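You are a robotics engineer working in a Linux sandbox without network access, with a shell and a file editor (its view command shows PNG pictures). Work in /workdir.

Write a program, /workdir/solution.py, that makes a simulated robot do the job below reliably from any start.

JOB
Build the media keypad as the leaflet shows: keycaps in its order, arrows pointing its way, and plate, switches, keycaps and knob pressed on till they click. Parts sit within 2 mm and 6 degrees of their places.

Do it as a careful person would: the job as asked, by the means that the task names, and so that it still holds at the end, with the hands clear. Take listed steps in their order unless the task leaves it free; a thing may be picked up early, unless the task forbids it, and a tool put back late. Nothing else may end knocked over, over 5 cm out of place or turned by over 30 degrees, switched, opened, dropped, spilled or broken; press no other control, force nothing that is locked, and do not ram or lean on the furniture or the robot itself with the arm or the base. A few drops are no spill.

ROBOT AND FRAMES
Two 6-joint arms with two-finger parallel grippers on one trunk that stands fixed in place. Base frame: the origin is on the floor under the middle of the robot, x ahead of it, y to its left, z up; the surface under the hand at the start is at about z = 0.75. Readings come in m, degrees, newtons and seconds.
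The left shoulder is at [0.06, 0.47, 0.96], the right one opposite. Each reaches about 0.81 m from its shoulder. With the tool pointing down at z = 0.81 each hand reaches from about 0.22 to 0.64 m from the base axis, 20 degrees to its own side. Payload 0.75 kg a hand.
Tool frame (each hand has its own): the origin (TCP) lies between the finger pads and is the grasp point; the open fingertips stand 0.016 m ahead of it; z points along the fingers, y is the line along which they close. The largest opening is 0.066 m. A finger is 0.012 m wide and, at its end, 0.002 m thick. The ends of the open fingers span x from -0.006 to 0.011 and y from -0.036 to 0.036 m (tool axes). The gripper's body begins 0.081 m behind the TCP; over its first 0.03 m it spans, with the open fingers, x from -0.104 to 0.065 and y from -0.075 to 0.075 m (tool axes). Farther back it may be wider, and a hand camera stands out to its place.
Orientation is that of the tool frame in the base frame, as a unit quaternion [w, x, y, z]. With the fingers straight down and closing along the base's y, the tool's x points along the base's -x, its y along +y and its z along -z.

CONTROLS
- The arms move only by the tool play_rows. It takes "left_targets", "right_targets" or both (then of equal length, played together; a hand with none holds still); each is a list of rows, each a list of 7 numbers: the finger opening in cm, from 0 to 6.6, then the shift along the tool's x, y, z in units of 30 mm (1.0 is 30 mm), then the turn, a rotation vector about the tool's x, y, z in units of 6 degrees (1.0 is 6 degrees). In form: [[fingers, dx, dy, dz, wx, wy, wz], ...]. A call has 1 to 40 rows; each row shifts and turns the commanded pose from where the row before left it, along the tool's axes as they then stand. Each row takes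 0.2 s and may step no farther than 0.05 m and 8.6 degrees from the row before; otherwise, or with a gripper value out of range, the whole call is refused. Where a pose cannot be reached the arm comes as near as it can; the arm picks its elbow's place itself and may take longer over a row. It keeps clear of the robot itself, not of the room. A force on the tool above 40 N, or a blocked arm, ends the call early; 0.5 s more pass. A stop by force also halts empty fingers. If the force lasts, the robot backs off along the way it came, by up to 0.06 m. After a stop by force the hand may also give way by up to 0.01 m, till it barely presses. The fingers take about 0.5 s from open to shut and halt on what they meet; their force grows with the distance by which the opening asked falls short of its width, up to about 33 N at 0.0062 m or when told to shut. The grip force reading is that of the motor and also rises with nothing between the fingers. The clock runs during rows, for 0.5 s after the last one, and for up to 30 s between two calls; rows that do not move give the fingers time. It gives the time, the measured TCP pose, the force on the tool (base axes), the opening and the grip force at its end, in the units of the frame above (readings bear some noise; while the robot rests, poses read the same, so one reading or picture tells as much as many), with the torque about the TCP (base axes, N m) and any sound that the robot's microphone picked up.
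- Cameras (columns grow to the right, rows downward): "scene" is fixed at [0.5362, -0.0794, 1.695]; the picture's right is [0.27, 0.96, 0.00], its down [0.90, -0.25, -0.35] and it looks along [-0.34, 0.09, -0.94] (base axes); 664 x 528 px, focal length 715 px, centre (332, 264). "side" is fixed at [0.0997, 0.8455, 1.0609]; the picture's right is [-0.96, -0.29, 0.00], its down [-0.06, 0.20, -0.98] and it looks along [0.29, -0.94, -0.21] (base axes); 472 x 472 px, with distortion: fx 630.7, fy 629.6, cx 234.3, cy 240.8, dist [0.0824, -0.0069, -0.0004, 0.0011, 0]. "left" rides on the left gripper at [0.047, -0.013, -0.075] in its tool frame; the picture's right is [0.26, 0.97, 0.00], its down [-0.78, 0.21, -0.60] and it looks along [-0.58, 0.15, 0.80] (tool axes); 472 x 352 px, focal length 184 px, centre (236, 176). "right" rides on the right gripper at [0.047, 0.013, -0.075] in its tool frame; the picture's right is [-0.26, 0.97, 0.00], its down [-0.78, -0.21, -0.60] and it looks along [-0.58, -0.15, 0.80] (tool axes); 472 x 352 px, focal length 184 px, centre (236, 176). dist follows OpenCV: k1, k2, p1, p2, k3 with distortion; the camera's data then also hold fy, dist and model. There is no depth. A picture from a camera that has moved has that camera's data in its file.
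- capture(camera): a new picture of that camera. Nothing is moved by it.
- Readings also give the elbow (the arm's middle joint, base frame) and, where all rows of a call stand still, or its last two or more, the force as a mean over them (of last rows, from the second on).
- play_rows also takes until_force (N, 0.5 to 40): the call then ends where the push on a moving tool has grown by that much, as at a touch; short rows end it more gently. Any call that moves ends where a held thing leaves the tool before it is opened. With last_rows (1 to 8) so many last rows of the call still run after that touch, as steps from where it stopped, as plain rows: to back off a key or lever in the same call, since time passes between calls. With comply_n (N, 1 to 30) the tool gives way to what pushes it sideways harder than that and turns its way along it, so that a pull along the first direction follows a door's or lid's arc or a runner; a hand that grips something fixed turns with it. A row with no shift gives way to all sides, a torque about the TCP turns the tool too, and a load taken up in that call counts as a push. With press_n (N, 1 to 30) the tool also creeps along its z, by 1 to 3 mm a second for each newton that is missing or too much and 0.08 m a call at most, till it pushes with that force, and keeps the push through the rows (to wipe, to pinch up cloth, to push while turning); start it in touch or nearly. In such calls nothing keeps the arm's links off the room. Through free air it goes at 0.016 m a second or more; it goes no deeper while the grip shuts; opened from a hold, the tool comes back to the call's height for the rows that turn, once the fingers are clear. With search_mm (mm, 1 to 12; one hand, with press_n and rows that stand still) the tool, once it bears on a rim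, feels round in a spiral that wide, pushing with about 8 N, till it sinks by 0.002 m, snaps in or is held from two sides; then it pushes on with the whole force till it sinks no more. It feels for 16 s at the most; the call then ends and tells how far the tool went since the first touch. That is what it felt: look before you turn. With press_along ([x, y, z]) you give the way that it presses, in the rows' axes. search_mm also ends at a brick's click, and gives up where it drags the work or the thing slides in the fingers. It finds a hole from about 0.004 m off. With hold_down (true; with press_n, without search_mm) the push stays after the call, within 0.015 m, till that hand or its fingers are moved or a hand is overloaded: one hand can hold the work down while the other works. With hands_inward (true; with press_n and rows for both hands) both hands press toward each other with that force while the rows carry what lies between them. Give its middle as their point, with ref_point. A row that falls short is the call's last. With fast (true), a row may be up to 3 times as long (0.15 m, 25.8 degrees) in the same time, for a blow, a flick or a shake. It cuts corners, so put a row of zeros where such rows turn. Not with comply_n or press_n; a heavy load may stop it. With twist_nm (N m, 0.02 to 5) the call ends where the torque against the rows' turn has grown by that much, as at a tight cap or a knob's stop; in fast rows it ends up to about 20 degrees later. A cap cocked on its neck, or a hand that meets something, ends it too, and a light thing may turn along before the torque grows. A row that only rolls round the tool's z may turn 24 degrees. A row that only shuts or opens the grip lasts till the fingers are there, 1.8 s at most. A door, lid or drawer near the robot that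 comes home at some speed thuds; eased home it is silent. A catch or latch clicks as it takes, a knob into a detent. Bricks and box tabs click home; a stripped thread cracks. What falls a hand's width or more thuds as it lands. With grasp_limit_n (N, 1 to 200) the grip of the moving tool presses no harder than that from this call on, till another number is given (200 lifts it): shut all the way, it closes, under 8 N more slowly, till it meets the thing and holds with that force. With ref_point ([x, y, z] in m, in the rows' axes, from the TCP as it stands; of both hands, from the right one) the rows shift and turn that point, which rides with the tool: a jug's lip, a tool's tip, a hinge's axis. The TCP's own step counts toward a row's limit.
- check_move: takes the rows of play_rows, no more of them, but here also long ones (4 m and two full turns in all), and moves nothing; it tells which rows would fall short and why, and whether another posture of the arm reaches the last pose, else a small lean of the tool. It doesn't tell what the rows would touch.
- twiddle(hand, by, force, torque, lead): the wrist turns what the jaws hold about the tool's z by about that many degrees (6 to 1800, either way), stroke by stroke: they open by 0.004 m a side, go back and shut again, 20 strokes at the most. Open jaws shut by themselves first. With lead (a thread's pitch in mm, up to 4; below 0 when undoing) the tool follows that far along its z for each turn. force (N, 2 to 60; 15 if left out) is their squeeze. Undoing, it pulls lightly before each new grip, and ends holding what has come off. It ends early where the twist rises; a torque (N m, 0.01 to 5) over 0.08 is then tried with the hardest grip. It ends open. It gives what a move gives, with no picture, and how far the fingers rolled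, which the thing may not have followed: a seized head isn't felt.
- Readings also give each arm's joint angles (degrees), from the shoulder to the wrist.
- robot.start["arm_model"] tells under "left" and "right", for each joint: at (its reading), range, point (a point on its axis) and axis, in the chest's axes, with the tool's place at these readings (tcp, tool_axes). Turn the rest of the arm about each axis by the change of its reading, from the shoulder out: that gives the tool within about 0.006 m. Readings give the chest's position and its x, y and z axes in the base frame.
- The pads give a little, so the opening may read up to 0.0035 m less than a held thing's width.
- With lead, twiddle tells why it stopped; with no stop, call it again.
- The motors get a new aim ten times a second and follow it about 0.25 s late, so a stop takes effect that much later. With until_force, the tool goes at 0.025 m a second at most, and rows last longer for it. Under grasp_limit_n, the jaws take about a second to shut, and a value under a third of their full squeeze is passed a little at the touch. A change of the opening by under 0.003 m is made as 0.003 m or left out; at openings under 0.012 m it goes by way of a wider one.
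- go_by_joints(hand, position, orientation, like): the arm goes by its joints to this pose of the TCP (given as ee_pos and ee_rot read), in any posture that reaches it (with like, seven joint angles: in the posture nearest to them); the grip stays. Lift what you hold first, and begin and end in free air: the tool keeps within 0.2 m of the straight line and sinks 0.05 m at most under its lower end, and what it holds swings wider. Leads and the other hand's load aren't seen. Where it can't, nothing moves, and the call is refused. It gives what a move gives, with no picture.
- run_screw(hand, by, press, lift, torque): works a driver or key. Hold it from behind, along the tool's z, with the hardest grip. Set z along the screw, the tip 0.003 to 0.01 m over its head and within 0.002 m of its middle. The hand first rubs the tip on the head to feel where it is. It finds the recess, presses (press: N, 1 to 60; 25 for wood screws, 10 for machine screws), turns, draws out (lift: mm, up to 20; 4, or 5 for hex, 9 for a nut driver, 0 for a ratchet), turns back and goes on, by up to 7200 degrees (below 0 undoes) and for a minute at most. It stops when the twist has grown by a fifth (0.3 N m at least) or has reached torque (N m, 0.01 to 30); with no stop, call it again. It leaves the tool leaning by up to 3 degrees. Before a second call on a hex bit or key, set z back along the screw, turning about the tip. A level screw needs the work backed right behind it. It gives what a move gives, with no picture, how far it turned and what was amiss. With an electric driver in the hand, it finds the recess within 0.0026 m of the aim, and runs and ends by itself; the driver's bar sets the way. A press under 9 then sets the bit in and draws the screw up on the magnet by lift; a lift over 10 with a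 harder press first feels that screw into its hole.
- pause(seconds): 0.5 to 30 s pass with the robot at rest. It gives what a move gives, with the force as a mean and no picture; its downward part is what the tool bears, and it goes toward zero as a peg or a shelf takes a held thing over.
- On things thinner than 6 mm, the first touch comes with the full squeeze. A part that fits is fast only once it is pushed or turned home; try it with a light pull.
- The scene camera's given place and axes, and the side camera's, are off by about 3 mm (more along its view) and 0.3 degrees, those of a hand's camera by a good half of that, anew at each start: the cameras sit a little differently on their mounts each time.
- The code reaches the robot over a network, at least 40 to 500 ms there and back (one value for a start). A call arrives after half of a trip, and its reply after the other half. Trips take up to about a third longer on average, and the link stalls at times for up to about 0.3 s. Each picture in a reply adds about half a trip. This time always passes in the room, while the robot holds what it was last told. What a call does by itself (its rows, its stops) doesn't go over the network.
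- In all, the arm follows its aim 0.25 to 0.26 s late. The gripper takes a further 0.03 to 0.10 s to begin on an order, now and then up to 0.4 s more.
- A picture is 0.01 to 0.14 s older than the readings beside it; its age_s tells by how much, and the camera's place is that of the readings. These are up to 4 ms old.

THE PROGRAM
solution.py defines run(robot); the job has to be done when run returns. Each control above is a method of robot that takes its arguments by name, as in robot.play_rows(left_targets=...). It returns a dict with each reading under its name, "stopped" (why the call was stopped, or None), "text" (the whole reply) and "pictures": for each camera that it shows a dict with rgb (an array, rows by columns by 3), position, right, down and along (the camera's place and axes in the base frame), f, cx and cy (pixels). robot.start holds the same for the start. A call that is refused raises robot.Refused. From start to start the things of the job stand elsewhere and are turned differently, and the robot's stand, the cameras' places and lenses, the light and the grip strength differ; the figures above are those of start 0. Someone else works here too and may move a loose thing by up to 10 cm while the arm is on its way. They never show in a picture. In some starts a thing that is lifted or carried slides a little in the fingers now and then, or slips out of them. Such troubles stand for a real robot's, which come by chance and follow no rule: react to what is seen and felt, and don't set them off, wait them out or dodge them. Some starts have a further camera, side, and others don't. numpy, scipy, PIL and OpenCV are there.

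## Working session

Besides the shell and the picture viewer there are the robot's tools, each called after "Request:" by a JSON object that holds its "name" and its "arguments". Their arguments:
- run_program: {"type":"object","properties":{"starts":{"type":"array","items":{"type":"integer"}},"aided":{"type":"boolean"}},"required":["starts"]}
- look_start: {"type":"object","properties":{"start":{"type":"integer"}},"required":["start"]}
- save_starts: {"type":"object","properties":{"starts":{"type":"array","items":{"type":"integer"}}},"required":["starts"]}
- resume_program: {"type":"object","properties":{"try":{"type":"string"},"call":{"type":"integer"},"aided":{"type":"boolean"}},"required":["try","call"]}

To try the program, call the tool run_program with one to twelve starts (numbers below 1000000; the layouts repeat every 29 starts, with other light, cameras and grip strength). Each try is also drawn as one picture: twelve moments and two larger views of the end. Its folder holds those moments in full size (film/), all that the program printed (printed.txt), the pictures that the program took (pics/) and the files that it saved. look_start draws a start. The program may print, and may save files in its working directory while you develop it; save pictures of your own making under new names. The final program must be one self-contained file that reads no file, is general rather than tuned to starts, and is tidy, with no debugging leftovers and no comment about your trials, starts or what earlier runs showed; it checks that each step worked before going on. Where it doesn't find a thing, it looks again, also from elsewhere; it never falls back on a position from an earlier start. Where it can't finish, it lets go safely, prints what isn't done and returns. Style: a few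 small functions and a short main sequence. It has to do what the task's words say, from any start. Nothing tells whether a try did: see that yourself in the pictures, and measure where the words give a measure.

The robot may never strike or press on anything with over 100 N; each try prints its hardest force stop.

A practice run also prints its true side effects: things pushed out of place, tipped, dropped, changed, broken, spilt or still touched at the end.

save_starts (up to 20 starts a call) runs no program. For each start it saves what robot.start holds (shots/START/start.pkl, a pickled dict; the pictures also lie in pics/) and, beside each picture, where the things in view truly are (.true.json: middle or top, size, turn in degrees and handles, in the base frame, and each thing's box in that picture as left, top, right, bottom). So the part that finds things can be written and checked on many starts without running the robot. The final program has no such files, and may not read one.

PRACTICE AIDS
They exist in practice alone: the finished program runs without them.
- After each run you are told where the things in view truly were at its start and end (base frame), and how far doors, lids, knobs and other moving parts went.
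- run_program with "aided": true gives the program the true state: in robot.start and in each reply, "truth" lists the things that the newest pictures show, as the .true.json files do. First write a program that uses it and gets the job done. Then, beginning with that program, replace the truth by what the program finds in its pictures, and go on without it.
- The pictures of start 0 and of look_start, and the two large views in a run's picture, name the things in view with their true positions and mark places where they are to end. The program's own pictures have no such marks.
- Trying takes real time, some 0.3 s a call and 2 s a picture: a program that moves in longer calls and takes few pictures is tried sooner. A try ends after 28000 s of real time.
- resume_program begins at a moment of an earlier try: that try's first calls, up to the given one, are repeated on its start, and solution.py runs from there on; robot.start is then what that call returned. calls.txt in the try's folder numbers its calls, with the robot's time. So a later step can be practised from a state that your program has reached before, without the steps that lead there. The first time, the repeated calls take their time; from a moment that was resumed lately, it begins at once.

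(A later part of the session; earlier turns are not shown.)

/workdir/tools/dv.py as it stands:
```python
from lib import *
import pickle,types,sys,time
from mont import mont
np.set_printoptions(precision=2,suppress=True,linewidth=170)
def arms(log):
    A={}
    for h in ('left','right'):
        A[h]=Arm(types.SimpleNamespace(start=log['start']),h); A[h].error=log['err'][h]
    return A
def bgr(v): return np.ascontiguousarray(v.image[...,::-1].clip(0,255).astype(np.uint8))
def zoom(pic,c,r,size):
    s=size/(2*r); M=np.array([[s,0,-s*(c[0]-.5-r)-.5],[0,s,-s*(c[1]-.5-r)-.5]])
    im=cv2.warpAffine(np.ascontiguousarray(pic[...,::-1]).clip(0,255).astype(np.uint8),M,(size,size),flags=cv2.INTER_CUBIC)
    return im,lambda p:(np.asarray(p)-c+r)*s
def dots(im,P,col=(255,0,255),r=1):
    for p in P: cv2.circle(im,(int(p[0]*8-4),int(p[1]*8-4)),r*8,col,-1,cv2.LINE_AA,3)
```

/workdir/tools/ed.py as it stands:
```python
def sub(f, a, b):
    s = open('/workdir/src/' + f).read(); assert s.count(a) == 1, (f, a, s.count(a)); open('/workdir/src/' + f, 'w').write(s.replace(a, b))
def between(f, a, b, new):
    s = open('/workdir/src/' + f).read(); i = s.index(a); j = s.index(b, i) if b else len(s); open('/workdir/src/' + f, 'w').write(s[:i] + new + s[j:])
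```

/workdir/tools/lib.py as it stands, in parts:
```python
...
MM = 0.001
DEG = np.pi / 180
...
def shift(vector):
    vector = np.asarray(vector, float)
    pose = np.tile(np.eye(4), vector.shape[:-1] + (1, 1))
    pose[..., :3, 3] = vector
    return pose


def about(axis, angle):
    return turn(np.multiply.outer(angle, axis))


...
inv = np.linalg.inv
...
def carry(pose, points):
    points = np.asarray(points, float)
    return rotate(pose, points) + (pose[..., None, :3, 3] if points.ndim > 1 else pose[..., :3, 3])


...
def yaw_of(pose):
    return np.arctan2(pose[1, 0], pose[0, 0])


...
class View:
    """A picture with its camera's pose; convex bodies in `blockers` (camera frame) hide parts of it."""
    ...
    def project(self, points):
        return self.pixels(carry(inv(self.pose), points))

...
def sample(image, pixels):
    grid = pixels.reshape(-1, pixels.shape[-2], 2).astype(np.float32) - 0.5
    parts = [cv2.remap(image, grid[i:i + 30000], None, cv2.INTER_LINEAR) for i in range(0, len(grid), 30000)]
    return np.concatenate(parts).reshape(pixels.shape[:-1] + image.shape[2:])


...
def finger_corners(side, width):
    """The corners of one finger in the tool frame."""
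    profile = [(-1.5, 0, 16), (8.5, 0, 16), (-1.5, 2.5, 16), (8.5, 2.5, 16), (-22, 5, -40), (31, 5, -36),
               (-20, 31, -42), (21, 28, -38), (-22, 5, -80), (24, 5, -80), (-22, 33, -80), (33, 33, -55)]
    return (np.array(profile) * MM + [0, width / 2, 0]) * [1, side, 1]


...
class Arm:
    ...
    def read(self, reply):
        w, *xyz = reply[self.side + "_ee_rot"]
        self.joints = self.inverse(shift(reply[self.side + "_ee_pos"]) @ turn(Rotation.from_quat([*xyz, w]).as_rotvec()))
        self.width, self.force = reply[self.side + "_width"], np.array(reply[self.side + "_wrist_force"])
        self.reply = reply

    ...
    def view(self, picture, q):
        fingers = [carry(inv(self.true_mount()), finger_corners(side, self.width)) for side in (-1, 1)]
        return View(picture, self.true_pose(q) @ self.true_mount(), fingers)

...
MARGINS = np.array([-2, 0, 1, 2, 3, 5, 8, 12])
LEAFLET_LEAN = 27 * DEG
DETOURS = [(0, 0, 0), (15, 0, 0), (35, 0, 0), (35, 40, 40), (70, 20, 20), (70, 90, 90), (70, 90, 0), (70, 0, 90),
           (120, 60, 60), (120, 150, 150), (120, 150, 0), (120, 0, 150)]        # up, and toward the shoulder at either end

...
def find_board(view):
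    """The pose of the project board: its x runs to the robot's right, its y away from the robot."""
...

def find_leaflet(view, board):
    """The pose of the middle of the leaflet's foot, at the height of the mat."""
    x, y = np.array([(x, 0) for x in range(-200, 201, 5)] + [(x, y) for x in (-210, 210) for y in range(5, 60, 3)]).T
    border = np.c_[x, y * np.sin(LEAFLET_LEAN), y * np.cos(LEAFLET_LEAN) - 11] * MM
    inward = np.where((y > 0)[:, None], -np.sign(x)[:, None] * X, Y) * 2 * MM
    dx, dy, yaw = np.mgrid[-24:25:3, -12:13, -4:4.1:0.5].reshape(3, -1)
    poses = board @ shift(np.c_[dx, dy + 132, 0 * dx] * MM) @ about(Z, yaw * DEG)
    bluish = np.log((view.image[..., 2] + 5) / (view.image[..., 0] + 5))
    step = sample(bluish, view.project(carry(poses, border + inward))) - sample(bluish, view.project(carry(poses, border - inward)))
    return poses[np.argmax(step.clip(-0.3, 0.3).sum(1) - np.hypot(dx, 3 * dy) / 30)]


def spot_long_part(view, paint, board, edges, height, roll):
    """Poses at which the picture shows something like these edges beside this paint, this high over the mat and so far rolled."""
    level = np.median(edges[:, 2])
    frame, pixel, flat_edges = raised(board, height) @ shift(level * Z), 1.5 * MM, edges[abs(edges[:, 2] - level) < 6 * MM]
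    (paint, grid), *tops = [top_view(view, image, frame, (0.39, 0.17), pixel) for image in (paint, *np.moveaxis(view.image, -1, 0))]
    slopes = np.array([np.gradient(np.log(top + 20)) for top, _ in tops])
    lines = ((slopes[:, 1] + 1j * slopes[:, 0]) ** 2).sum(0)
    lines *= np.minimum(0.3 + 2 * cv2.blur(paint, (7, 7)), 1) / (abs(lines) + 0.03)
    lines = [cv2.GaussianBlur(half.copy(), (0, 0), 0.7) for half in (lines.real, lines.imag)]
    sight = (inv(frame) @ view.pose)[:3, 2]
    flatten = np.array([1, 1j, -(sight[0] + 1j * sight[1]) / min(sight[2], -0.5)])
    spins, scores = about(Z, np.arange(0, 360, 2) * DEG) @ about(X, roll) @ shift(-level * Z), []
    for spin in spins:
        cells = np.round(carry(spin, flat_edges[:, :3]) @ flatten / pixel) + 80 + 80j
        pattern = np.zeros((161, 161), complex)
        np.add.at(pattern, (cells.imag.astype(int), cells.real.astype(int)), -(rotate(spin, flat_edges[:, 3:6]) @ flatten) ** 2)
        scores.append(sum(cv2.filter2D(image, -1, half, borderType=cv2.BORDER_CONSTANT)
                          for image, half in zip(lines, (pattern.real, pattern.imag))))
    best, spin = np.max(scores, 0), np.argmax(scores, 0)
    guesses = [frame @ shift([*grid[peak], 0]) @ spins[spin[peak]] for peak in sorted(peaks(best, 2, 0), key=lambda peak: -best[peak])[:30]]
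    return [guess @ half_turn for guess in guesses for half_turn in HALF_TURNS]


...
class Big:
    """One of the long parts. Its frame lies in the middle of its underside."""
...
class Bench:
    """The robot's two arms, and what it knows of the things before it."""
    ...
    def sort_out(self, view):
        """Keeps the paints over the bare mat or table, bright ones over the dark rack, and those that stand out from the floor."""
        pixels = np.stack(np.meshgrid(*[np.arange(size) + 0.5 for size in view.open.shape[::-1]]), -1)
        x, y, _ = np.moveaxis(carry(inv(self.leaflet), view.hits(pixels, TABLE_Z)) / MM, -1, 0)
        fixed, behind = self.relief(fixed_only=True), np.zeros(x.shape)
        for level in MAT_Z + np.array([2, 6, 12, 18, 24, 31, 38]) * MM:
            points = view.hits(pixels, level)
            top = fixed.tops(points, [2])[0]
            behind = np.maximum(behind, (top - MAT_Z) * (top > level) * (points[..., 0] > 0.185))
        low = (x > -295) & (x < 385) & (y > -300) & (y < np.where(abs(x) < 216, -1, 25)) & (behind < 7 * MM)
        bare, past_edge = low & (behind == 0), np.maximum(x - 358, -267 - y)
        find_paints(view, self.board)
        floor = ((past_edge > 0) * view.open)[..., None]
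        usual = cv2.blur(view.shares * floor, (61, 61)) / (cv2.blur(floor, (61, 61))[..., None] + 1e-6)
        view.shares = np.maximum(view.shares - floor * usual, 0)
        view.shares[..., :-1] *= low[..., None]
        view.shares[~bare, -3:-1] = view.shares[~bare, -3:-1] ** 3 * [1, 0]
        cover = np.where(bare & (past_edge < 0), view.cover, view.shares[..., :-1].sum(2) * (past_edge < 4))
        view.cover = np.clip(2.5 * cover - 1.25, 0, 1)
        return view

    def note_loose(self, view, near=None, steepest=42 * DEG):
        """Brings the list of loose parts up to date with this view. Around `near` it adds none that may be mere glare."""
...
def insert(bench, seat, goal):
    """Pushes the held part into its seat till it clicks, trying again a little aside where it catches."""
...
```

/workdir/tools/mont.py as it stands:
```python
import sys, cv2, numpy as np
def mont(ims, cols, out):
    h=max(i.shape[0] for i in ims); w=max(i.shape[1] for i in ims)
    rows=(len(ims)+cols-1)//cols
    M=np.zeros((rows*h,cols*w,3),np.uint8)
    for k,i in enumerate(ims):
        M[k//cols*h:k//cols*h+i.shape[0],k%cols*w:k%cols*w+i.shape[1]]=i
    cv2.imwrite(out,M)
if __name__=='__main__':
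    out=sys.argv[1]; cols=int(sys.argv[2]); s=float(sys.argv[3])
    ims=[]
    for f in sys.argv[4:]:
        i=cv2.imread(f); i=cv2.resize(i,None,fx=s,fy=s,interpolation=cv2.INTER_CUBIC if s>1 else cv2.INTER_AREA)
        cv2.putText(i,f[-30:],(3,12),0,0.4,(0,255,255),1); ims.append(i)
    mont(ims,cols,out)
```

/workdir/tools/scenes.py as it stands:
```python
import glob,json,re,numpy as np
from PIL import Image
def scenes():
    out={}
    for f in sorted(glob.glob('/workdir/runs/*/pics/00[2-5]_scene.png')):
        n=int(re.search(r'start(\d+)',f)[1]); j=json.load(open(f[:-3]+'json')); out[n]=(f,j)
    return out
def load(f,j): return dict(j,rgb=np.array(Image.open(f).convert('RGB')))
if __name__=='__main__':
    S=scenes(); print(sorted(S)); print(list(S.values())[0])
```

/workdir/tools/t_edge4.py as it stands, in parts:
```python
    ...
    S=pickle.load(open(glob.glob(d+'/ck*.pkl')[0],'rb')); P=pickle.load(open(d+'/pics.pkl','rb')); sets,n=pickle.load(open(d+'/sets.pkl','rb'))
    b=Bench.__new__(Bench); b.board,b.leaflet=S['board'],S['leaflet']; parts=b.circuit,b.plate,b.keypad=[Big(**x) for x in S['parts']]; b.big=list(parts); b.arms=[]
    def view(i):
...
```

View /workdir/tmp/a.png

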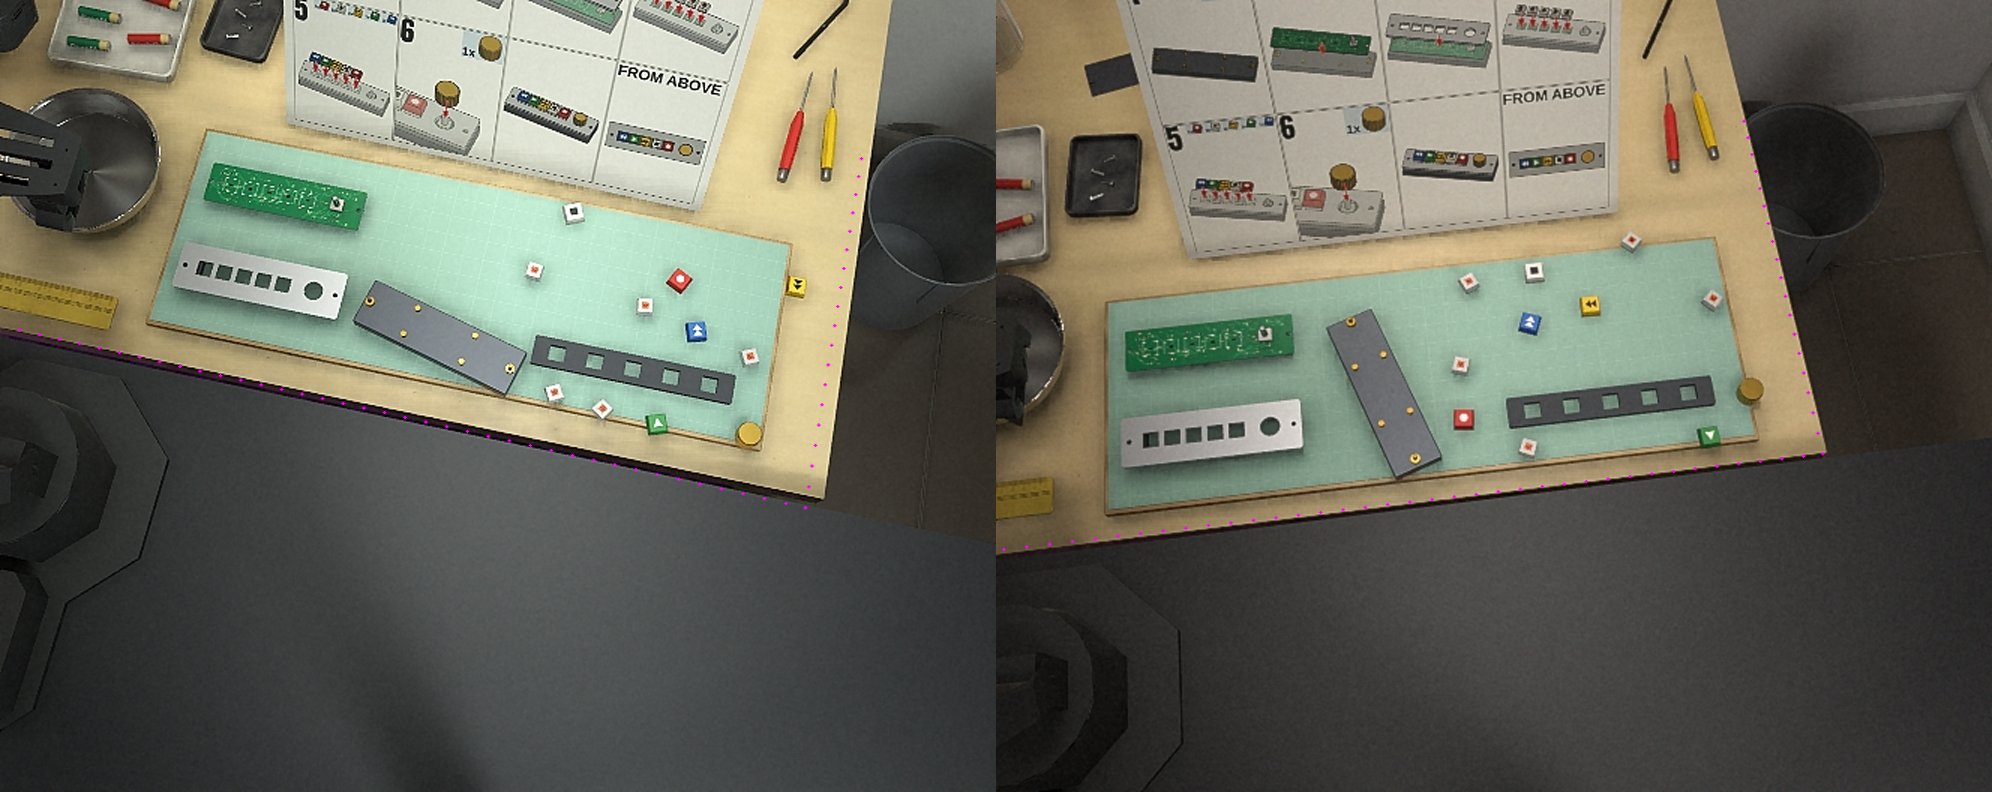

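```bash
cd /workdir/tools; cat > t_front2.py <<'EOF'
from dv import *
import glob,json,os
from PIL import Image
from scenes import *
S=scenes(); print(len(S))
out=[]; tiles={}
for n,(f,j) in sorted(S.items()):
    v=View(load(f,j)); B,q=find_board(v); L=find_leaflet(v,B)
    red=np.log(v.image[...,0]+5)
    x,y=np.array([(x,-267) for x in range(-300,355,5)]+[(360,y) for y in range(-260,0,4)]).T
    rim=np.c_[x,y,0*x-11]*MM; inward=np.where((y>-267)[:,None],-X,Y)*2*MM
    dx,dy,yaw=np.mgrid[-24:25:1.5,-24:25,-2:2.1:0.25].reshape(3,-1)
    poses=L@shift(np.c_[dx,dy,0*dx]*MM)@about(Z,yaw*DEG)
    st=sample(red,v.project(carry(poses,rim+inward)))-sample(red,v.project(carry(poses,rim-inward)))
    sc=st.clip(-1,1).sum(1); k=np.argmax(sc); T=poses[k]; R=inv(B)@T
    out.append((n,dx[k],dy[k],yaw[k],sc[k],*(R[:2,3]/MM),yaw_of(R)/DEG,*(T[:2,3]/MM),yaw_of(T)/DEG))
    g=np.stack(np.meshgrid(np.arange(100,212,.5),np.arange(75,10,-.5)),-1)
    P=np.dstack([g[...,0],g[...,1]*np.sin(LEAFLET_LEAN),g[...,1]*np.cos(LEAFLET_LEAN)-11])*MM
    tiles[n]=sample(load(f,j)['rgb'].astype(np.float32),v.project(carry(L,P.reshape(-1,3))).reshape(*g.shape)).astype(np.uint8)
    print(np.array(out[-1]).round(1),flush=True)
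pickle.dump((out,tiles),open('/workdir/tmp/front.pkl','wb'))
o=np.array(out); print(o.mean(0),o.std(0),o.min(0),o.max(0),sep='\n')
EOF
timeout 570 python3 t_front2.py | tail -22
```

```text
[ 34.    1.5  -9.   -0.2 189.7   1.5 126.   -0.2 626.4 100.1 -90. ]
[ 36.   -1.5  -1.    0.  196.   -1.5 130.    0.  571.   68.1 -89.8]
[ 39.   -3.   -1.    0.  181.4  -3.  131.   -0.  474.3 207.5 -90. ]
[ 41.   -1.5  -2.    0.  181.2  -1.5 131.    0.  520.9 108.9 -90.1]
[ 42.    0.   -9.    0.  173.7   0.  125.   -0.  516.4  61.6 -89.8]
[ 49.    0.   -1.    0.  193.9   0.  131.   -0.  570.4 203.1 -89.9]
[ 51.    0.   -1.    0.  192.4   0.  131.   -0.  523.  110.5 -89.9]
[ 53.   -1.5   0.   -0.2 191.1  -7.5 131.9   1.7 573.8  66.3 -90.3]
[ 55.    0.   -1.    0.  194.8   0.  131.   -0.  623.4 213.1 -90. ]
[ 58.    0.   -4.    0.  194.9   0.  130.   -0.  473.   61.1 -90.1]
[ 59.   -1.5  -1.   -0.2 190.8 -13.5 126.   -1.2 474.1  58.5 -89.8]
[ 64.    0.    0.    0.2 194.   -3.  131.   -0.3 471.5  59.9 -90.3]
[ 66.    0.   -2.    0.  193.2  -6.  142.    0.5 467.3 162.6 -89.6]
[ 69.   0.  -1.   0. 196.   0. 132.  -0. 469. 108. -90.]
[ 71.   -1.5  -6.    0.  185.6  -4.5 126.    0.  515.3  55.  -90.3]
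[ 73.    0.   -2.    0.  167.8  -3.  131.    0.  515.8 216.7 -90. ]
[227.    0.    0.    0.2 137.8  -3.  131.    2.2 572.6  63.8 -90. ]
[236.   12.    1.   -0.2 153.5  27.  132.6  -2.2 526.4  49.6 -90.2]
[ 38.07   0.55  -2.18  -0.02 185.19   0.8  131.08  -0.22 516.22 113.43 -90.03]
[47.46  2.6   2.99  0.24 15.95  7.09  3.85  0.89 47.5  61.18  0.19]
[  0.    -3.   -10.    -0.75 129.96 -13.52 124.95  -2.25 463.02   8.9  -90.43]
[236.    12.     4.     1.   196.    27.03 148.03   2.25 626.42 216.66 -89.5 ]
```

```bash
cd /workdir/tools; cat > t_front3.py <<'EOF'
from dv import *
out,tiles=pickle.load(open('/workdir/tmp/front.pkl','rb'))
ims=[]
for n,t in tiles.items():
    t=np.ascontiguousarray(t[...,::-1]); cv2.putText(t,str(n),(2,14),0,.5,(0,0,255),1); ims.append(t)
while len(ims)%8: ims.append(0*ims[0])
cv2.imwrite('/workdir/tmp/a.png',np.vstack([np.hstack(ims[i:i+8]) for i in range(0,len(ims),8)]))
print(len(tiles),sorted({n%29 for n in tiles}))
EOF
python3 t_front3.py; ls ../shots/200 ../shots/200/pics
```

```text
44 [0, 1, 2, 3, 4, 5, 6, 7, 8, 9, 10, 11, 12, 13, 14, 15, 16, 17, 18, 19, 20, 21, 22, 24, 26]
../shots/200:
pics
start.pkl

../shots/200/pics:
000_left.json
000_left.png
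000_left.true.json
000_right.json
000_right.png
000_right.true.json
000_scene.json
000_scene.png
000_scene.true.json
000_side.json
000_side.png
000_side.true.json
```

View /workdir/tmp/a.png

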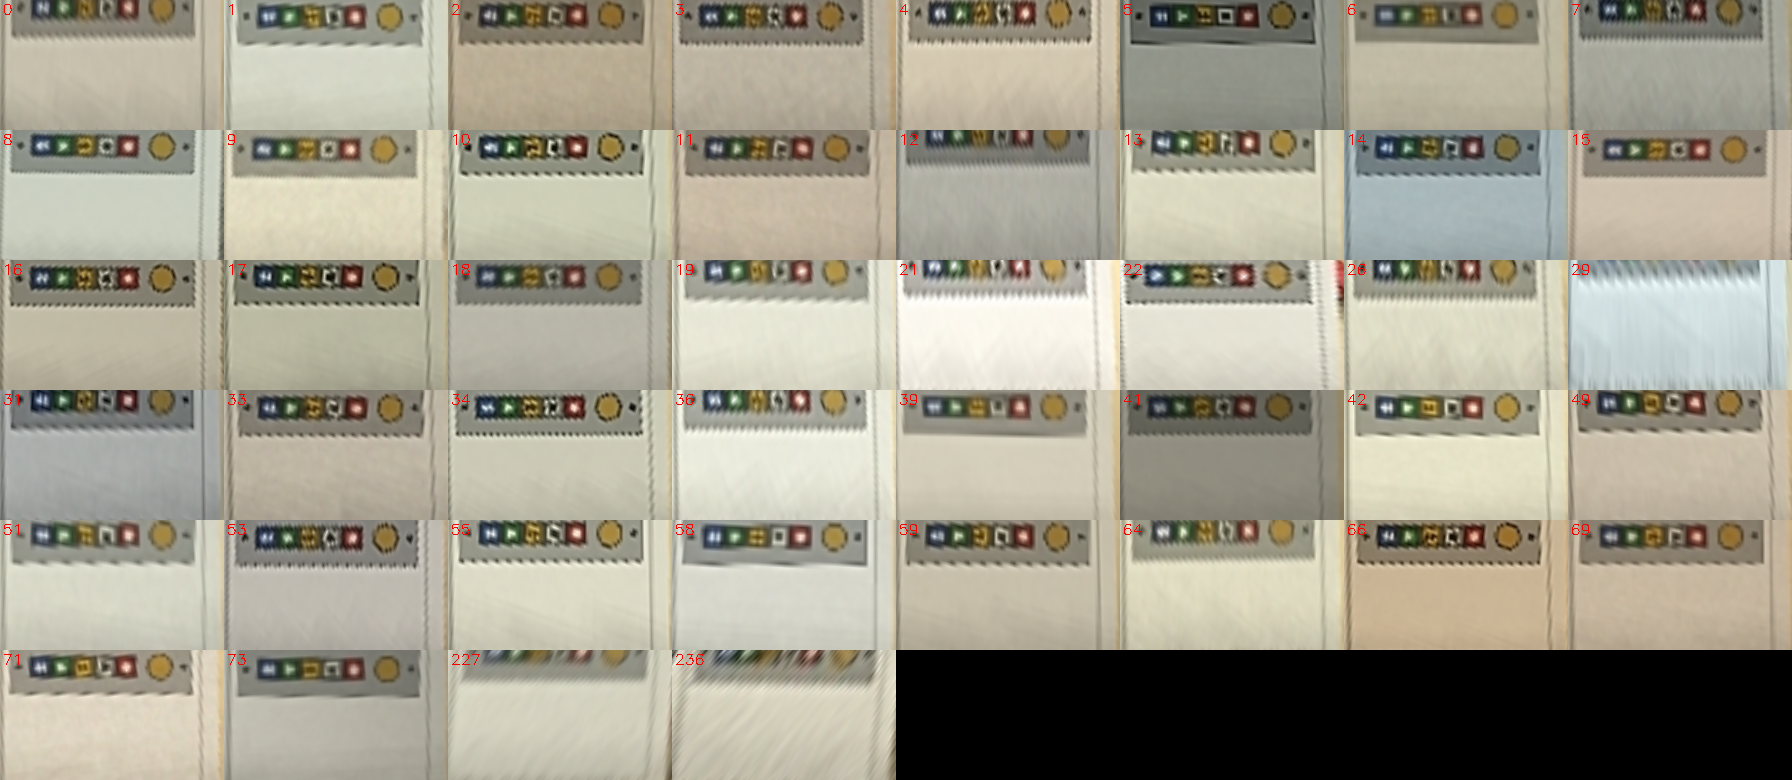

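```bash
cd /workdir/tools; cat > /tmp/e1.py <<'EOF'
import sys; sys.path.insert(0,'/workdir/tools')
from ed import *
s=open('/workdir/src/f_bench.py').read()
a=s.index('def find_leaflet'); b=s.index('def spot_long_part')
new='''def find_leaflet(view, board):
    """The pose of the middle of the leaflet's foot, at the height of the mat, from its border and the table's edges."""
    dx, dy, yaw = np.mgrid[-30:31:2, -18:19, -4:4.1:0.25].reshape(3, -1)
    poses = board @ shift(np.c_[dx, dy + 132, 0 * dx] * MM) @ about(Z, yaw * DEG)
    red, _, blue = np.moveaxis(np.log(view.image + 5), -1, 0)

    def step(image, line, inward, most):
        inside, outside = [sample(image, view.project(carry(poses, (line + side * inward - 11 * Z) * MM))) for side in (2, -2)]
        return (inside - outside).clip(-most, most).sum(1)

    foot, side = np.linspace(-200 * X, 200 * X, 40), np.outer(np.arange(5, 60, 6), [0, np.sin(LEAFLET_LEAN), np.cos(LEAFLET_LEAN)])
    score = step(blue - red, foot, Y, 0.3) + step(blue - red, side - 210 * X, X, 0.3) + step(blue - red, side + 210 * X, -X, 0.3)
    score += step(red, np.linspace(TABLE_CORNER, TABLE_CORNER - 650 * X, 50), Y, 1)
    score += step(red, np.linspace(TABLE_CORNER, TABLE_CORNER + 260 * Y, 25), -X, 1)
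    return poses[np.argmax(score - np.hypot(dx, 3 * dy) / 60)]


'''
open('/workdir/src/f_bench.py','w').write(s[:a]+new+s[b:])
sub('e_room.py','LEAFLET_LEAN = 27 * DEG\n','LEAFLET_LEAN = 27 * DEG\nTABLE_CORNER = np.array([360, -269, 0])         # near right, from the leaflet\'s foot\n')
sub('i_bench.py','np.maximum(x - 358, -267 - y)','np.maximum(x - TABLE_CORNER[0], TABLE_CORNER[1] - y) + 3')
EOF
cp ../src/f_bench.py /tmp/f_old.py; cp lib.py lib_old.py; python3 /tmp/e1.py; python3 build.py - ; cat > t_front4.py <<'EOF'
from dv import *
import glob,lib_old
from scenes import *
out,tiles=pickle.load(open('/workdir/tmp/front.pkl','rb')); O={o[0]:o for o in out}
S=scenes(); R=[]
pics=[(n,load(f,j)) for n,(f,j) in sorted(S.items())][::3]
for d in sorted(glob.glob('/workdir/runs/08[12]*')): pics.append((int(d.split('start')[1]),pickle.load(open(d+'/pics.pkl','rb'))[0][1]))
for n,p in pics:
    v=View(p); B,q=find_board(v); t=time.time(); L=find_leaflet(v,B); t=time.time()-t; L0=lib_old.find_leaflet(v,B)
    D=inv(L0)@L; R=inv(B)@L
    print(n,'%.1fs'%t,(D[:2,3]/MM).round(),round(yaw_of(D)/DEG,1),'| in board',(R[:2,3]/MM).round(),round(yaw_of(R)/DEG,1),'| base',((L[:2,3]/MM-[17.5,10]+25)%50-25).round(),round(yaw_of(L)/DEG,1),np.round(O[n][1:4],1) if n in O else '')
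EOF
timeout 570 python3 t_front4.py
```

```text
0 0.8s [0. 1.] 0.0 | in board [  0. 132.] 0.0 | base [ 2. -0.] -90.2 [0. 0. 0.]
3 0.6s [-3.  1.] 0.0 | in board [  6. 137.] -2.0 | base [ 3. -1.] -89.9 [-1.5  0.  -0.2]
6 0.7s [-0.  0.] -0.0 | in board [  0. 133.] -0.0 | base [ 1. -4.] -90.2 [ 1.5 -2.   0. ]
9 0.6s [-1. -2.] -0.3 | in board [  8. 134.] -1.7 | base [ 8. -3.] -90.1 [ 0.  -4.  -0.2]
12 0.7s [0. 1.] -0.0 | in board [  0. 132.] -0.0 | base [ 3. -3.] -89.9 [ 0. -1.  0.]
15 0.6s [ 3. -2.] -0.0 | in board [  0. 133.] -0.0 | base [4. 2.] -90.1 [ 3. -4.  0.]
18 0.7s [ 2. -3.] -0.0 | in board [  2. 133.] -0.0 | base [10. -2.] -90.1 [ 1.5 -6.   0. ]
22 0.6s [-2. -1.] 0.0 | in board [  4. 133.] 0.0 | base [ 1. -8.] -90.1 [-1.5 -4.   0. ]
31 0.8s [-0.  1.] 0.0 | in board [ -0. 132.] 0.0 | base [ 4. -0.] -89.9 [0. 0. 0.]
36 0.6s [-0.  1.] 0.0 | in board [ -0. 132.] 0.0 | base [6. 7.] -89.8 [-1.5 -1.   0. ]
42 0.7s [ 0. -7.] -0.0 | in board [  0. 127.] -0.0 | base [1. 2.] -89.8 [ 0. -9.  0.]
53 0.6s [-2.  1.] -0.0 | in board [ -8. 133.] 2.0 | base [7. 7.] -90.1 [-1.5  0.  -0.2]
59 0.7s [-2.  1.] -0.3 | in board [-14. 128.] -1.3 | base [ 9. -1.] -89.8 [-1.5 -1.  -0.2]
69 0.6s [0. 1.] -0.0 | in board [  0. 134.] -0.0 | base [ 4. -2.] -90.0 [ 0. -1.  0.]
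227 0.7s [-1.  1.] 0.2 | in board [ -4. 132.] 2.2 | base [6. 5.] -90.0 [0.  0.  0.2]
430 0.6s [1. 1.] 0.0 | in board [ -2. 133.] 2.0 | base [ 6. -7.] -89.9 
431 0.7s [-1.  2.] -0.5 | in board [ -4. 146.] 0.5 | base [ 5. -2.] -89.9 
432 0.6s [ 0. -7.] -0.0 | in board [  0. 127.] -0.0 | base [-1. -1.] -90.0 
433 0.7s [-4.  3.] 0.8 | in board [  8. 144.] 0.8 | base [ 4. -3.] -90.3 
434 0.6s [0. 0.] -0.2 | in board [  0. 133.] -0.2 | base [5. 0.] -90.1 
435 0.7s [0. 0.] -0.0 | in board [  0. 133.] -0.0 | base [ 5. -4.] -90.0 
436 0.6s [ 0. -1.] -0.3 | in board [-12. 129.] -1.3 | base [11. -6.] -90.2 
437 0.7s [ 0. -0.] 0.0 | in board [  0. 133.] 0.0 | base [ 6. -4.] -90.4 
438 0.6s [-1. -0.] -0.0 | in board [  8. 137.] -2.0 | base [4. 7.] -89.9 
439 0.6s [ 0. -1.] -0.3 | in board [ 18. 135.] -2.2 | base [ 6. -6.] -90.3 
440 0.7s [ 1. -2.] 0.0 | in board [ -2. 130.] 0.0 | base [ 3. -2.] -90.3 
441 0.7s [ 0. -1.] 0.0 | in board [  0. 134.] 0.0 | base [5. 2.] -89.5 
442 0.8s [-2.  1.] 0.0 | in board [ -2. 132.] 0.0 | base [ 8. -0.] -89.8 
443 0.7s [-0.  1.] 0.2 | in board [ -6. 145.] 0.2 | base [10.  3.] -90.4 
444 0.7s [1. 1.] -0.3 | in board [ 10. 134.] -1.8 | base [-2. -6.] -90.0 
445 0.6s [ 0. -1.] -0.0 | in board [  0. 133.] -0.0 | base [8. 0.] -90.0 
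446 0.6s [ 0. -1.] -0.0 | in board [ -0. 133.] -0.0 | base [6. 1.] -90.4 
447 0.6s [0. 0.] 0.2 | in board [  0. 132.] 0.2 | base [ 0. -4.] -89.9 
448 0.7s [-0. -2.] 0.0 | in board [ -0. 132.] 0.0 | base [4. 2.] -90.4 
449 0.6s [-1. -2.] -0.0 | in board [  2. 133.] -0.0 | base [12. -4.] -90.3 
450 0.6s [ 5. -3.] -0.0 | in board [  2. 133.] -0.0 | base [10. -0.] -89.8 
451 0.5s [7. 7.] 1.2 | in board [ -2. 133.] 0.2 | base [2. 5.] -89.6 
452 0.4s [-2.  1.] -0.0 | in board [  4. 140.] -1.5 | base [6. 0.] -89.9 
453 0.6s [ 0. -1.] 0.0 | in board [  0. 133.] 0.0 | base [15.  4.] -89.9 
```

```bash
cd /workdir/tools; cat > t_front5.py <<'EOF'
from dv import *
import glob
d=glob.glob('/workdir/runs/'+sys.argv[1])[0]
S=pickle.load(open(sorted(glob.glob(d+'/ck*.pkl'))[0],'rb')); P=pickle.load(open(d+'/pics.pkl','rb'))
b=Bench.__new__(Bench); b.board=S['board']; parts=b.circuit,b.plate,b.keypad=[Big(**x) for x in S['parts']]; b.big=list(parts); b.arms=[]
def view(i):
    tag,pic,C,T,w,*_=P[i]; return View(pic,C,[] if T is None else [carry(inv(C)@T,finger_corners(s,w)) for s in (-1,1)])
new=find_leaflet(View(P[0][1]),b.board)
print(len(P))
for name,L in (('old',S['leaflet']),('new',new)):
    b.leaflet=L; n=0; hit=0; pts=[]
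    for i in range(int(sys.argv[2]),min(len(P),int(sys.argv[3])),int(sys.argv[4])):
        if P[i][3] is None: continue
        b.loose=[]; b.note_loose(view(i)); e=[t.point for t in b.loose if carry(inv(new),t.point)[1]<-.26 or carry(inv(new),t.point)[0]>.35]; n+=1; hit+=len(e); pts+=e
    print(name,n,hit,[(carry(inv(new),p)/MM).round().tolist()[:2] for p in pts[:12]])
EOF
timeout 280 python3 t_front5.py 082_start451 150 700 5; sed -e "s/b.board,b.leaflet=S\['board'\],S\['leaflet'\]/b.board=S['board']; b.leaflet=find_leaflet(View(P[0][1]),b.board)/" t_edge4.py > t_edge5.py; timeout 280 python3 t_edge5.py lib 0 r
```

```text
741
old 110 154 [[292.0, -273.0], [337.0, -272.0], [322.0, -276.0], [319.0, -272.0], [267.0, -272.0], [249.0, -270.0], [315.0, -275.0], [291.0, -275.0], [338.0, -276.0], [263.0, -273.0], [308.0, -271.0], [328.0, -271.0]]
new 110 0 []
t10  scene:YY all:YY false 0 | sw145 0.68/0.44 v2 Y65 | wh179 0.69/0.58 v2 Y169
155  scene:YY all:YY false 0 | sw145 0.62/0.41 v2 Y63 | wh179 0.81/0.60 v2 Y80
358  scene:YY all:YY false 0 | sw145 0.61/0.47 v4 Y64 | wh178 0.73/0.54 v2 Y169
t68  scene:YY all:YY false 0 | sw145 0.58/0.43 v3 Y63 | wh179 0.52/0.40 v3 Y-99
```

```bash
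cd /workdir; cat src/l_build.py
```

```text
# ---------------------------------------------------------------- moving the long parts

CIRCUIT_SEAT, PLATE_SEAT, PLATE_REST, PIN_TOP = 19.2, 20.6, 21.5, 25
KEY_TWINS = shift(KEY_X[:, None, None] * MM * X) @ HALF_TURNS @ shift(-KEY_X[2] * MM * X)     # moves that lay key on key
ASIDE = np.array([(0, 0)] * 5 + [(size * x, size * y) for size in (0.8, 1.6) for x, y in ((1, 0), (-1, 0), (0, 1), (0, -1))]) * MM


def lower(arm, goal, entry):
    """Lowers the held part, which meets its counterpart `entry` mm above the goal; gives how many mm above it stays."""
    arm.settle(raised(goal, entry + 2.5), -Z)
    for height in np.linspace(entry - 2, -1, 2 if entry < 8 else 4):
        arm.slide(raised(goal, height), 1.5 * MM)
        above = (arm.pose - goal)[2, 3] / MM
        if above > height + 5:
            break
    return above


def look_along(bench, part, tool, height):
    """A picture of the whole length of a long part, with the hand turned as `tool` is if that can be."""
    arm, level = bench.use(bench.left), flat(*carry(part.pose, np.median(part.edges[:, 2]) * Z), yaw_of(part.pose))
    offsets, faults = np.array([[-38, 25], [-18, 40], [2, 10]]), np.array([[0, 8], [4, 10], [8, 16]])     # along it and across
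    poses = np.array([level @ QUARTER_TURNS[i] @ gripping(height, x=x[i % 2]) for x in offsets for i in range(4)])
    arm.grip, relief = 62 * MM, bench.relief()
    costs = effort(arm, poses, relief, arm.grip) - 20 * poses[:, :3, 0] @ tool[:3, 0] + np.tile(faults, 2).ravel()
    if costs.min() == np.inf:
        raise Trouble(f"the left hand cannot get over the {part.name}")
    travel(arm, poses[np.argmin(costs)], relief)
    return arm.look()


def measure_big(bench, part, tool):
    view = look_along(bench, part, tool, 30)
    (pose, quality), (_, reversed_quality) = [locate(view, part.edges, guess, (3, 3, 1, 0.3, 0.6, 1)) for guess in part.pose @ HALF_TURNS]
    if quality < max(0.3, reversed_quality - 0.08):
        part.lost = True
        raise Trouble(f"the {part.name} is no longer where it was")
    part.pose = pose


def fit_leaning(bench, part, guess, eye):
    """Looks closely at a part whose height and tilt a view from afar left open; gives how well it fits, and its pose."""
    part.pose, ray = guess, eye - guess[:3, 3]
    view = look_along(bench, part, guess, 50)
    height, roll, pitch = np.mgrid[-5:26:5, -15:16:15, -12:13:4].reshape(3, -1)
    guesses = shift(np.outer(height, ray / ray[2] * MM)) @ guess @ turn(np.c_[roll, pitch, 0 * roll] * DEG) @ HALF_TURNS[:, None]
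    for _ in range(2):
        fits = [refine([view], part.edges, each, (2, 2, 2, 5, 2, 1.5)) for each in guesses.reshape(-1, 4, 4)]
        pose, quality = max(fits, key=lambda fit: fit[1])
        guesses = pose @ KEY_TWINS
    return quality + 0.3 * part.painted(view, part.paint_in(view, bench.board), pose), pose


def find_big(bench, part):
    """Finds a long part that fell or was moved: roughly from afar, then with the hand camera."""
    fits = [(0, part.pose)]
    for view in overviews(bench, [bench.left]):
        for guess in bench.spot_big(view, part):
            with suppress(Trouble):
                fits.append(fit_leaning(bench, part, guess, view.pose[:3, 3]))
            score, part.pose = max(fits, key=lambda fit: fit[0])
            if score > 0.8 - 0.05 * len(fits):
                part.lost = False
                return
    raise Trouble(f"the {part.name} is not to be found")


def measure_held_big(arm):
    """Brings the pose of the held long part up to date; it may have swung about the fingertips."""
    arm.check_hold()
    view, fits = arm.look(), []
    for swing in (0, -6, 6, -12, 12, -18, 18, -25, 25):
        guess = arm.pose @ shift(FINGERTIP) @ about(Y, swing * DEG) @ shift(-FINGERTIP) @ arm.held
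        pose, quality = locate(view, arm.part.edges, guess, (2.5, 1, 1.5, 1, 2, 1))
        fits.append((quality - 0.05 * bool(swing), pose))
        if quality > 0.45:
            break
    arm.held = inv(arm.pose) @ max(fits, key=lambda fit: fit[0])[1]


def lay_down(bench, part, place, entry=6):
    """Lays the held long part on the place, trying again a little aside where it catches."""
    arm = bench.left
    travel(arm, raised(place @ inv(arm.held), 25), bench.relief(without=part))
    for aside in ASIDE:
        arm.slide(raised(place @ inv(arm.held), entry + 7))
        measure_held_big(arm)
        goal = place @ shift([*aside, 0]) @ inv(arm.held)
        if lower(arm, goal, entry) < entry / 2 + 0.5:
            break
    arm.release()
    part.pose, part.lost = place, False
    arm.slide(backed(goal, 35))


def choose_big_grasp(bench, part, places, by_handle, off_middle):
    """The least cost of taking a long part to one of the places; that place's number; the grasp, its width and middle."""
    arm, steps = bench.left, np.arange(-2, 3)
    x, width, hold = part.handle if by_handle else (0, part.width, part.hold)
    if by_handle:
        grasps = shift(x * MM * X) @ QUARTER_TURNS[1::2] @ gripping(hold, 10 * steps[:, None] * DEG)
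    else:
        grasps = HALF_TURNS @ shift(15 * steps[:, None, None] * MM * X) @ gripping(hold)
    grasps = grasps.reshape(-1, 4, 4)
    costs = effort(arm, raised(part.pose @ grasps, 5), bench.relief(without=part), (width + 12) * MM).clip(0, 99)
    costs += strain(arm, part.pose @ grasps) + (np.repeat(steps, 2) - off_middle * np.sign(-grasps[:, 0, 0])) ** 2
    costs = costs + strain(arm, places[:, None] @ grasps)
    place, grasp = np.unravel_index(np.argmin(costs), costs.shape)
    return costs.min(), place, grasps[grasp], width, np.array([x, 0, hold + 2]) * MM


def lift_big(bench, part, grasp, width, middle):
    arm = bench.left
    measure_big(bench, part, part.pose @ grasp)
    arm.grip, goal = (width + 12) * MM, part.pose @ grasp
    arm.shunned.append(goal)
    travel(arm, backed(goal, APPROACH), bench.relief())
    arm.slide(backed(goal, 16))
    arm.settle(backed(goal, 10), goal[:3, 2], MM)
    arm.slide(goal, 3 * MM)
    part.lost = True
    arm.take(part, part.pose, width, middle)
    arm.slide(raised(arm.pose, 40))


def take_big(bench, part, places, base=None, by_handle=(False,), off_middle=0):
    """Lifts a long part for the handiest of these places, which lie on the part `base` if one is given; gives that place."""
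    frame = lambda: base.pose if base else np.eye(4)
    options = [choose_big_grasp(bench, part, frame() @ places, way, off_middle) for way in by_handle]
    cost, number, grasp, width, middle = min(options, key=lambda option: option[0])
    if cost == np.inf:
        part.lost = True
        raise Trouble(f"the left hand cannot get at the {part.name}")
    if base:
        measure_big(bench, base, base.pose @ places[number] @ grasp)
    lift_big(bench, part, grasp, width, middle)
    return frame() @ places[number]


def too_far(bench, poses):
    """By how many mm the keypad at these poses would lie beyond where the left hand works well."""
    return np.maximum(gap(carry(poses, at_height(oblong(110, 1), 0)), bench.left.shoulder).max(-1) / MM - 520, 0)


def mat_places(bench, part):
    """Places for a long part on the mat, the one under it first, and what each costs for being cramped."""
    x, y, yaw = np.mgrid[-200:100:8, -70:71:8, 0:180:15].reshape(3, -1)
    places = bench.board @ shift(np.c_[x, y, 0 * x] * MM) @ about(Z, yaw * DEG)
    places = np.vstack([[flat(*part.pose[:2, 3], MAT_Z, yaw_of(part.pose))], places])
    body = carry(places, at_height(np.vstack([along_outline(oblong(160, y), 8) for y in (1, 24, 46)]), 1))
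    room = bench.relief(without=part).room(body)
    costs = 16 * np.exp(-room / 3)
    costs[1:] += 999 * ((room < 2) | (off_board(bench.board, body).max(1) > 0))[1:]
    return places, costs


def handy_places(bench):
    """A clear place for the keypad within good reach, either way round, and as near as may be to where it is."""
    places, costs = mat_places(bench, bench.keypad)
    costs += too_far(bench, places) / 5 + gap(places[:, :3, 3], places[0, :3, 3]) / (50 * MM)
    return places[np.argmin(costs)] @ HALF_TURNS


def draw_keypad_near(bench):
    keypad = bench.keypad
    if too_far(bench, keypad.pose) > 40:
        places = handy_places(bench)
        if too_far(bench, places[0]) < too_far(bench, keypad.pose) - 10:
            lay_down(bench, keypad, take_big(bench, keypad, places))


def tip_off(bench, off_middle):
    """Tilts the keypad to both sides, low over the mat, so that whatever lies loose on it slides off."""
    arm, keypad = bench.left, bench.keypad
    place = take_big(bench, keypad, handy_places(bench), off_middle=off_middle)
    relief = bench.relief(without=keypad)
    x, y, height, yaw = np.mgrid[-200:201:25, -20:21:20, 70:101:15, 0:360:30].reshape(4, -1)
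    spots = carry(bench.board, np.c_[x, y, height] * MM)
    apart = gap(spots[:, None], carry(place, keypad.corners)).min(1) / MM
    for side in (-1, 1):
        points = np.vstack([hand_points(arm.width), carry(arm.held, keypad.corners)])
        poses = pointing_down(spots, yaw * DEG) @ about(X, side * np.array([[0], [25], [50], [70]]) * DEG)
        q = arm.joints_for(poses)
        able = ((q > LOWEST + np.array([0, 0, 32, 0, 30, 0]) * DEG) & (q < HIGHEST) & (abs(q - q[0]) < 2)).all((0, 2))
        able[able] = (relief.room(carry(raised(poses[1:, able], -12), points)) >= 3).all(0)
        best = np.argmax(999 * able + np.minimum(apart, 110) - height - abs(x) / 5 - abs(y) / 2)
        if able[best]:
            travel(arm, poses[0, best], relief)
            arm.play(arm.aim_for(q[[1, 2, 3, 3, 3, 3, 3, 3, 2, 1, 0], best]))
            measure_held_big(arm)
    lay_down(bench, keypad, place)
    bench.survey()


def back_on_stands(bench, part):
    if not part.on_stands():
        by_handle = (True, False) if part.hold > 0 else (True,)       # a thin part's sides give no hold on the mat
        lay_down(bench, part, take_big(bench, part, part.home @ HALF_TURNS, by_handle=by_handle))


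def put_on_pins(bench, part, base, places, entry):
    """Takes the part from its stands and lays it over the case's pins, at one of these places on the base."""
    place = take_big(bench, part, places, base)
    lay_down(bench, part, place, entry)
    measure_big(bench, part, bench.left.pose)
    if not part.lies_at(place):
        raise Trouble(f"the {part.name} does not lie on its pins")


# ---------------------------------------------------------------- building the keypad

def push_till_click(arm, most, clicks):
    """Pushes down with up to about `most` newtons till more than `clicks` were heard; gives the lowest z of the tool."""
    rest, levels = arm.joints, [arm.pose[2, 3]]
    with suppress(Stopped):
        for force in range(14, most + 1, 6):
            if arm.clicks == clicks and np.ptp(levels) < 7 * MM:
                arm.push(rest, force, 3)
                levels.append(arm.pose[2, 3])
    arm.push(rest, 0)
    return min(levels)


def press_on(arm, top, width):
    """Presses this spot home with the fingertips this far apart; tells whether it clicked or else is firm at its height."""
    poses, clicks = top @ HALF_TURNS @ gripping(0), arm.clicks
    goal = poses[np.argmin(abs(arm.joints_for(poses) - arm.joints).max(1))]
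    arm.slide(raised(goal, 14))
    arm.set_grip(width * MM)
    arm.settle(raised(goal, 7), -Z)
    arm.slide(goal, 2 * MM)
    lowest = push_till_click(arm, 56, clicks)
    arm.slide(raised(goal, 20))
    return arm.clicks > clicks or -2 * MM < goal[2, 3] - lowest < 3 * MM


def lifted(edges, height, x=0):
    return edges + np.pad([x * MM, 0, height * MM], (0, 13))


def fit_circuit_board(bench):
    back_on_stands(bench, bench.circuit)
    draw_keypad_near(bench)
    put_on_pins(bench, bench.circuit, bench.keypad, raised(HALF_TURNS, CIRCUIT_SEAT), PIN_TOP - CIRCUIT_SEAT)


def fit_plate(bench):
    arm, (plate, circuit, keypad) = bench.left, bench.big
    if not arm.clicks:
        back_on_stands(bench, plate)
        measure_big(bench, circuit, arm.pose)
        if not circuit.lies_at(raised(keypad.pose @ HALF_TURNS, CIRCUIT_SEAT)):
            fit_circuit_board(bench)
        put_on_pins(bench, plate, circuit, raised(HALF_TURNS[:1], PLATE_REST - CIRCUIT_SEAT), PIN_TOP - PLATE_REST)
        if not press_on(arm, raised(circuit.pose, PLATE_SEAT + 5 - CIRCUIT_SEAT), 28):
            raise Trouble("the plate did not go down")
    keypad.name, keypad.pose, keypad.edges = "keypad", raised(plate.pose, -PLATE_REST), lifted(PLATE_EDGES, PLATE_SEAT)
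    keypad.blocks += [(oblong(160, 46), PLATE_SEAT + 5), (disc(16, KNOB_X), CIRCUIT_SEAT + 20)]
    bench.big = [keypad]


def look_at_seat(bench, seat, give):
    """Measures the held part and the keypad in one picture; gives the keypad's pose, whose height may `give` so many mm."""
    arm, keypad = bench.left, bench.keypad
    view = arm.look()
    measure_held(arm, view)
    view.hide(carry(inv(arm.true_mount()) @ arm.held, arm.part.corners))
    pose, quality = locate(view, keypad.edges, keypad.pose, (2, 2, give, 0.4, 0.4, 1), keypad.pose @ seat)
    if quality < 0.25:
        keypad.lost = True
        raise Trouble("the keypad is no longer where it was")
    return pose


def line_up(bench, seat, goal):
    """Holds the part over its seat and looks at both; gives a better goal for the tool."""
    arm = bench.left
    arm.slide(raised(goal, arm.part.entry + 6))
    bench.keypad.pose = look_at_seat(bench, seat, 0.5)
    for tool in seated_tools(bench, seat):
        if tool[:3, 0] @ goal[:3, 0] > 0.8:
            return tool
    raise Trouble(f"the {arm.part.name} has turned in the fingers")


def has_entered(bench, seat, leeway):
    """Whether a picture shows the held part near enough to its seat to be pushed home."""
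    arm = bench.left
    x, y, z = (inv(look_at_seat(bench, seat, 2) @ seat) @ arm.pose @ arm.held)[:3, 3] / MM
    return np.hypot(x, y) + max(z, 0) < arm.part.play + leeway


def insert(bench, seat, goal):
    """Pushes the held part into its seat till it clicks, trying again a little aside where it catches."""
    arm, keypad, kind = bench.left, bench.keypad, bench.left.part
    travel(arm, raised(goal, kind.entry + 20), bench.relief(without=keypad))
    for tried, aside in enumerate(ASIDE):
        goal, clicks = line_up(bench, seat, goal), arm.clicks
        lower(arm, shift(rotate(keypad.pose, np.r_[aside, 0])) @ goal, kind.entry)
        if arm.clicks > clicks or has_entered(bench, seat, tried / 4):
            push_till_click(arm, 32, clicks)
            if arm.clicks > clicks or has_entered(bench, seat, tried / 4 + 0.3):
                break
    else:
        raise Trouble(f"the {kind.name} would not go in")
    arm.release()
    arm.slide(raised(goal, 22))
    if arm.clicks == clicks and not press_on(arm, raised(keypad.pose @ seat, kind.top), kind.width - 10):
        raise Trouble(f"the {kind.name} did not click")


def put_right(bench, kind, seat):
    """Clears the keypad of loose parts. If one has stayed in the seat, presses it home; tells whether one has."""
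    arm, keypad = bench.left, bench.keypad
    bench.tips += 1
    tip_off(bench, np.sign(seat[0, 3]) * (-1) ** bench.tips)
    measure_big(bench, keypad, keypad.pose @ gripping(0))
    return press_on(arm, raised(keypad.pose @ seat, kind.top), kind.width - 10)


def fit_small(bench, kind, x):
    keypad, seat = bench.keypad, shift(np.array([x, 0, kind.seat]) * MM)
    draw_keypad_near(bench)
    try:
        if bench.wary:
            find(bench, kind, sum(KEY_X >= x) if kind is SWITCH else 1)
        bench.wary = False
        insert(bench, seat, fetch(bench, kind, seat))
    except Missing:
        if not put_right(bench, kind, seat):
            raise
    own = lifted(kind.edges, kind.seat, x)
    covered = (abs(keypad.edges[:, :2] / MM - [x, 0]) < kind.width / 2 + 0.5).all(1)
    keypad.edges = np.vstack([keypad.edges[~covered], own[own[:, 2] > (PLATE_SEAT + 5.1) * MM]])
    keypad.blocks.append((oblong(kind.width, x=x), kind.seat + kind.corners[:, 2].max() / MM))


# ---------------------------------------------------------------- the whole job

def free_hands(bench):
    """Lifts both hands clear and puts down what they hold."""
    for arm in bench.arms:
        if arm.part and not arm.holds():
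            arm.release()
        arm.slide(raised(arm.pose, 30))
        if isinstance(arm.part, Big):
            lay_down(bench, arm.part, arm.part.pose)
        elif arm.part:
            set_down(bench, arm)


def recover(bench):
    bench.wary = True
    free_hands(bench)
    for part in bench.big:
        if part.lost:
            find_big(bench, part)
    bench.survey()


def attempt(bench, step, arguments, tries=8):
    """Does the step; after any trouble it frees the hands, looks at everything anew and tries again."""
    for tried in range(1, tries + 1):
        try:
            if tried > 1 and step is not Bench.get_ready:
                recover(bench)
            return step(bench, *arguments)
        except Trouble:
            if tried == tries:
                raise


def run(robot):
    bench = Bench(robot)
    steps = [("finding the parts", Bench.get_ready), ("the circuit board", fit_circuit_board), ("the plate", fit_plate)]
    steps += [(f"switch {number}", fit_small, SWITCH, x) for number, x in enumerate(KEY_X, 1)]
    steps += [(f"the {kind.name}", fit_small, kind, x) for kind, x in zip(KEYCAPS + [KNOB], [*KEY_X, KNOB_X])]
    for done, (_, step, *arguments) in enumerate(steps):
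        try:
            attempt(bench, step, arguments)
        except Trouble as trouble:
            print(f"Stopped, as {trouble}. Not done:", ", ".join(name for name, *_ in steps[done:]))
            if not done:
                return
            with suppress(Trouble):
                free_hands(bench)
            break
    with suppress(Trouble):
        bench.park(*bench.arms)
```

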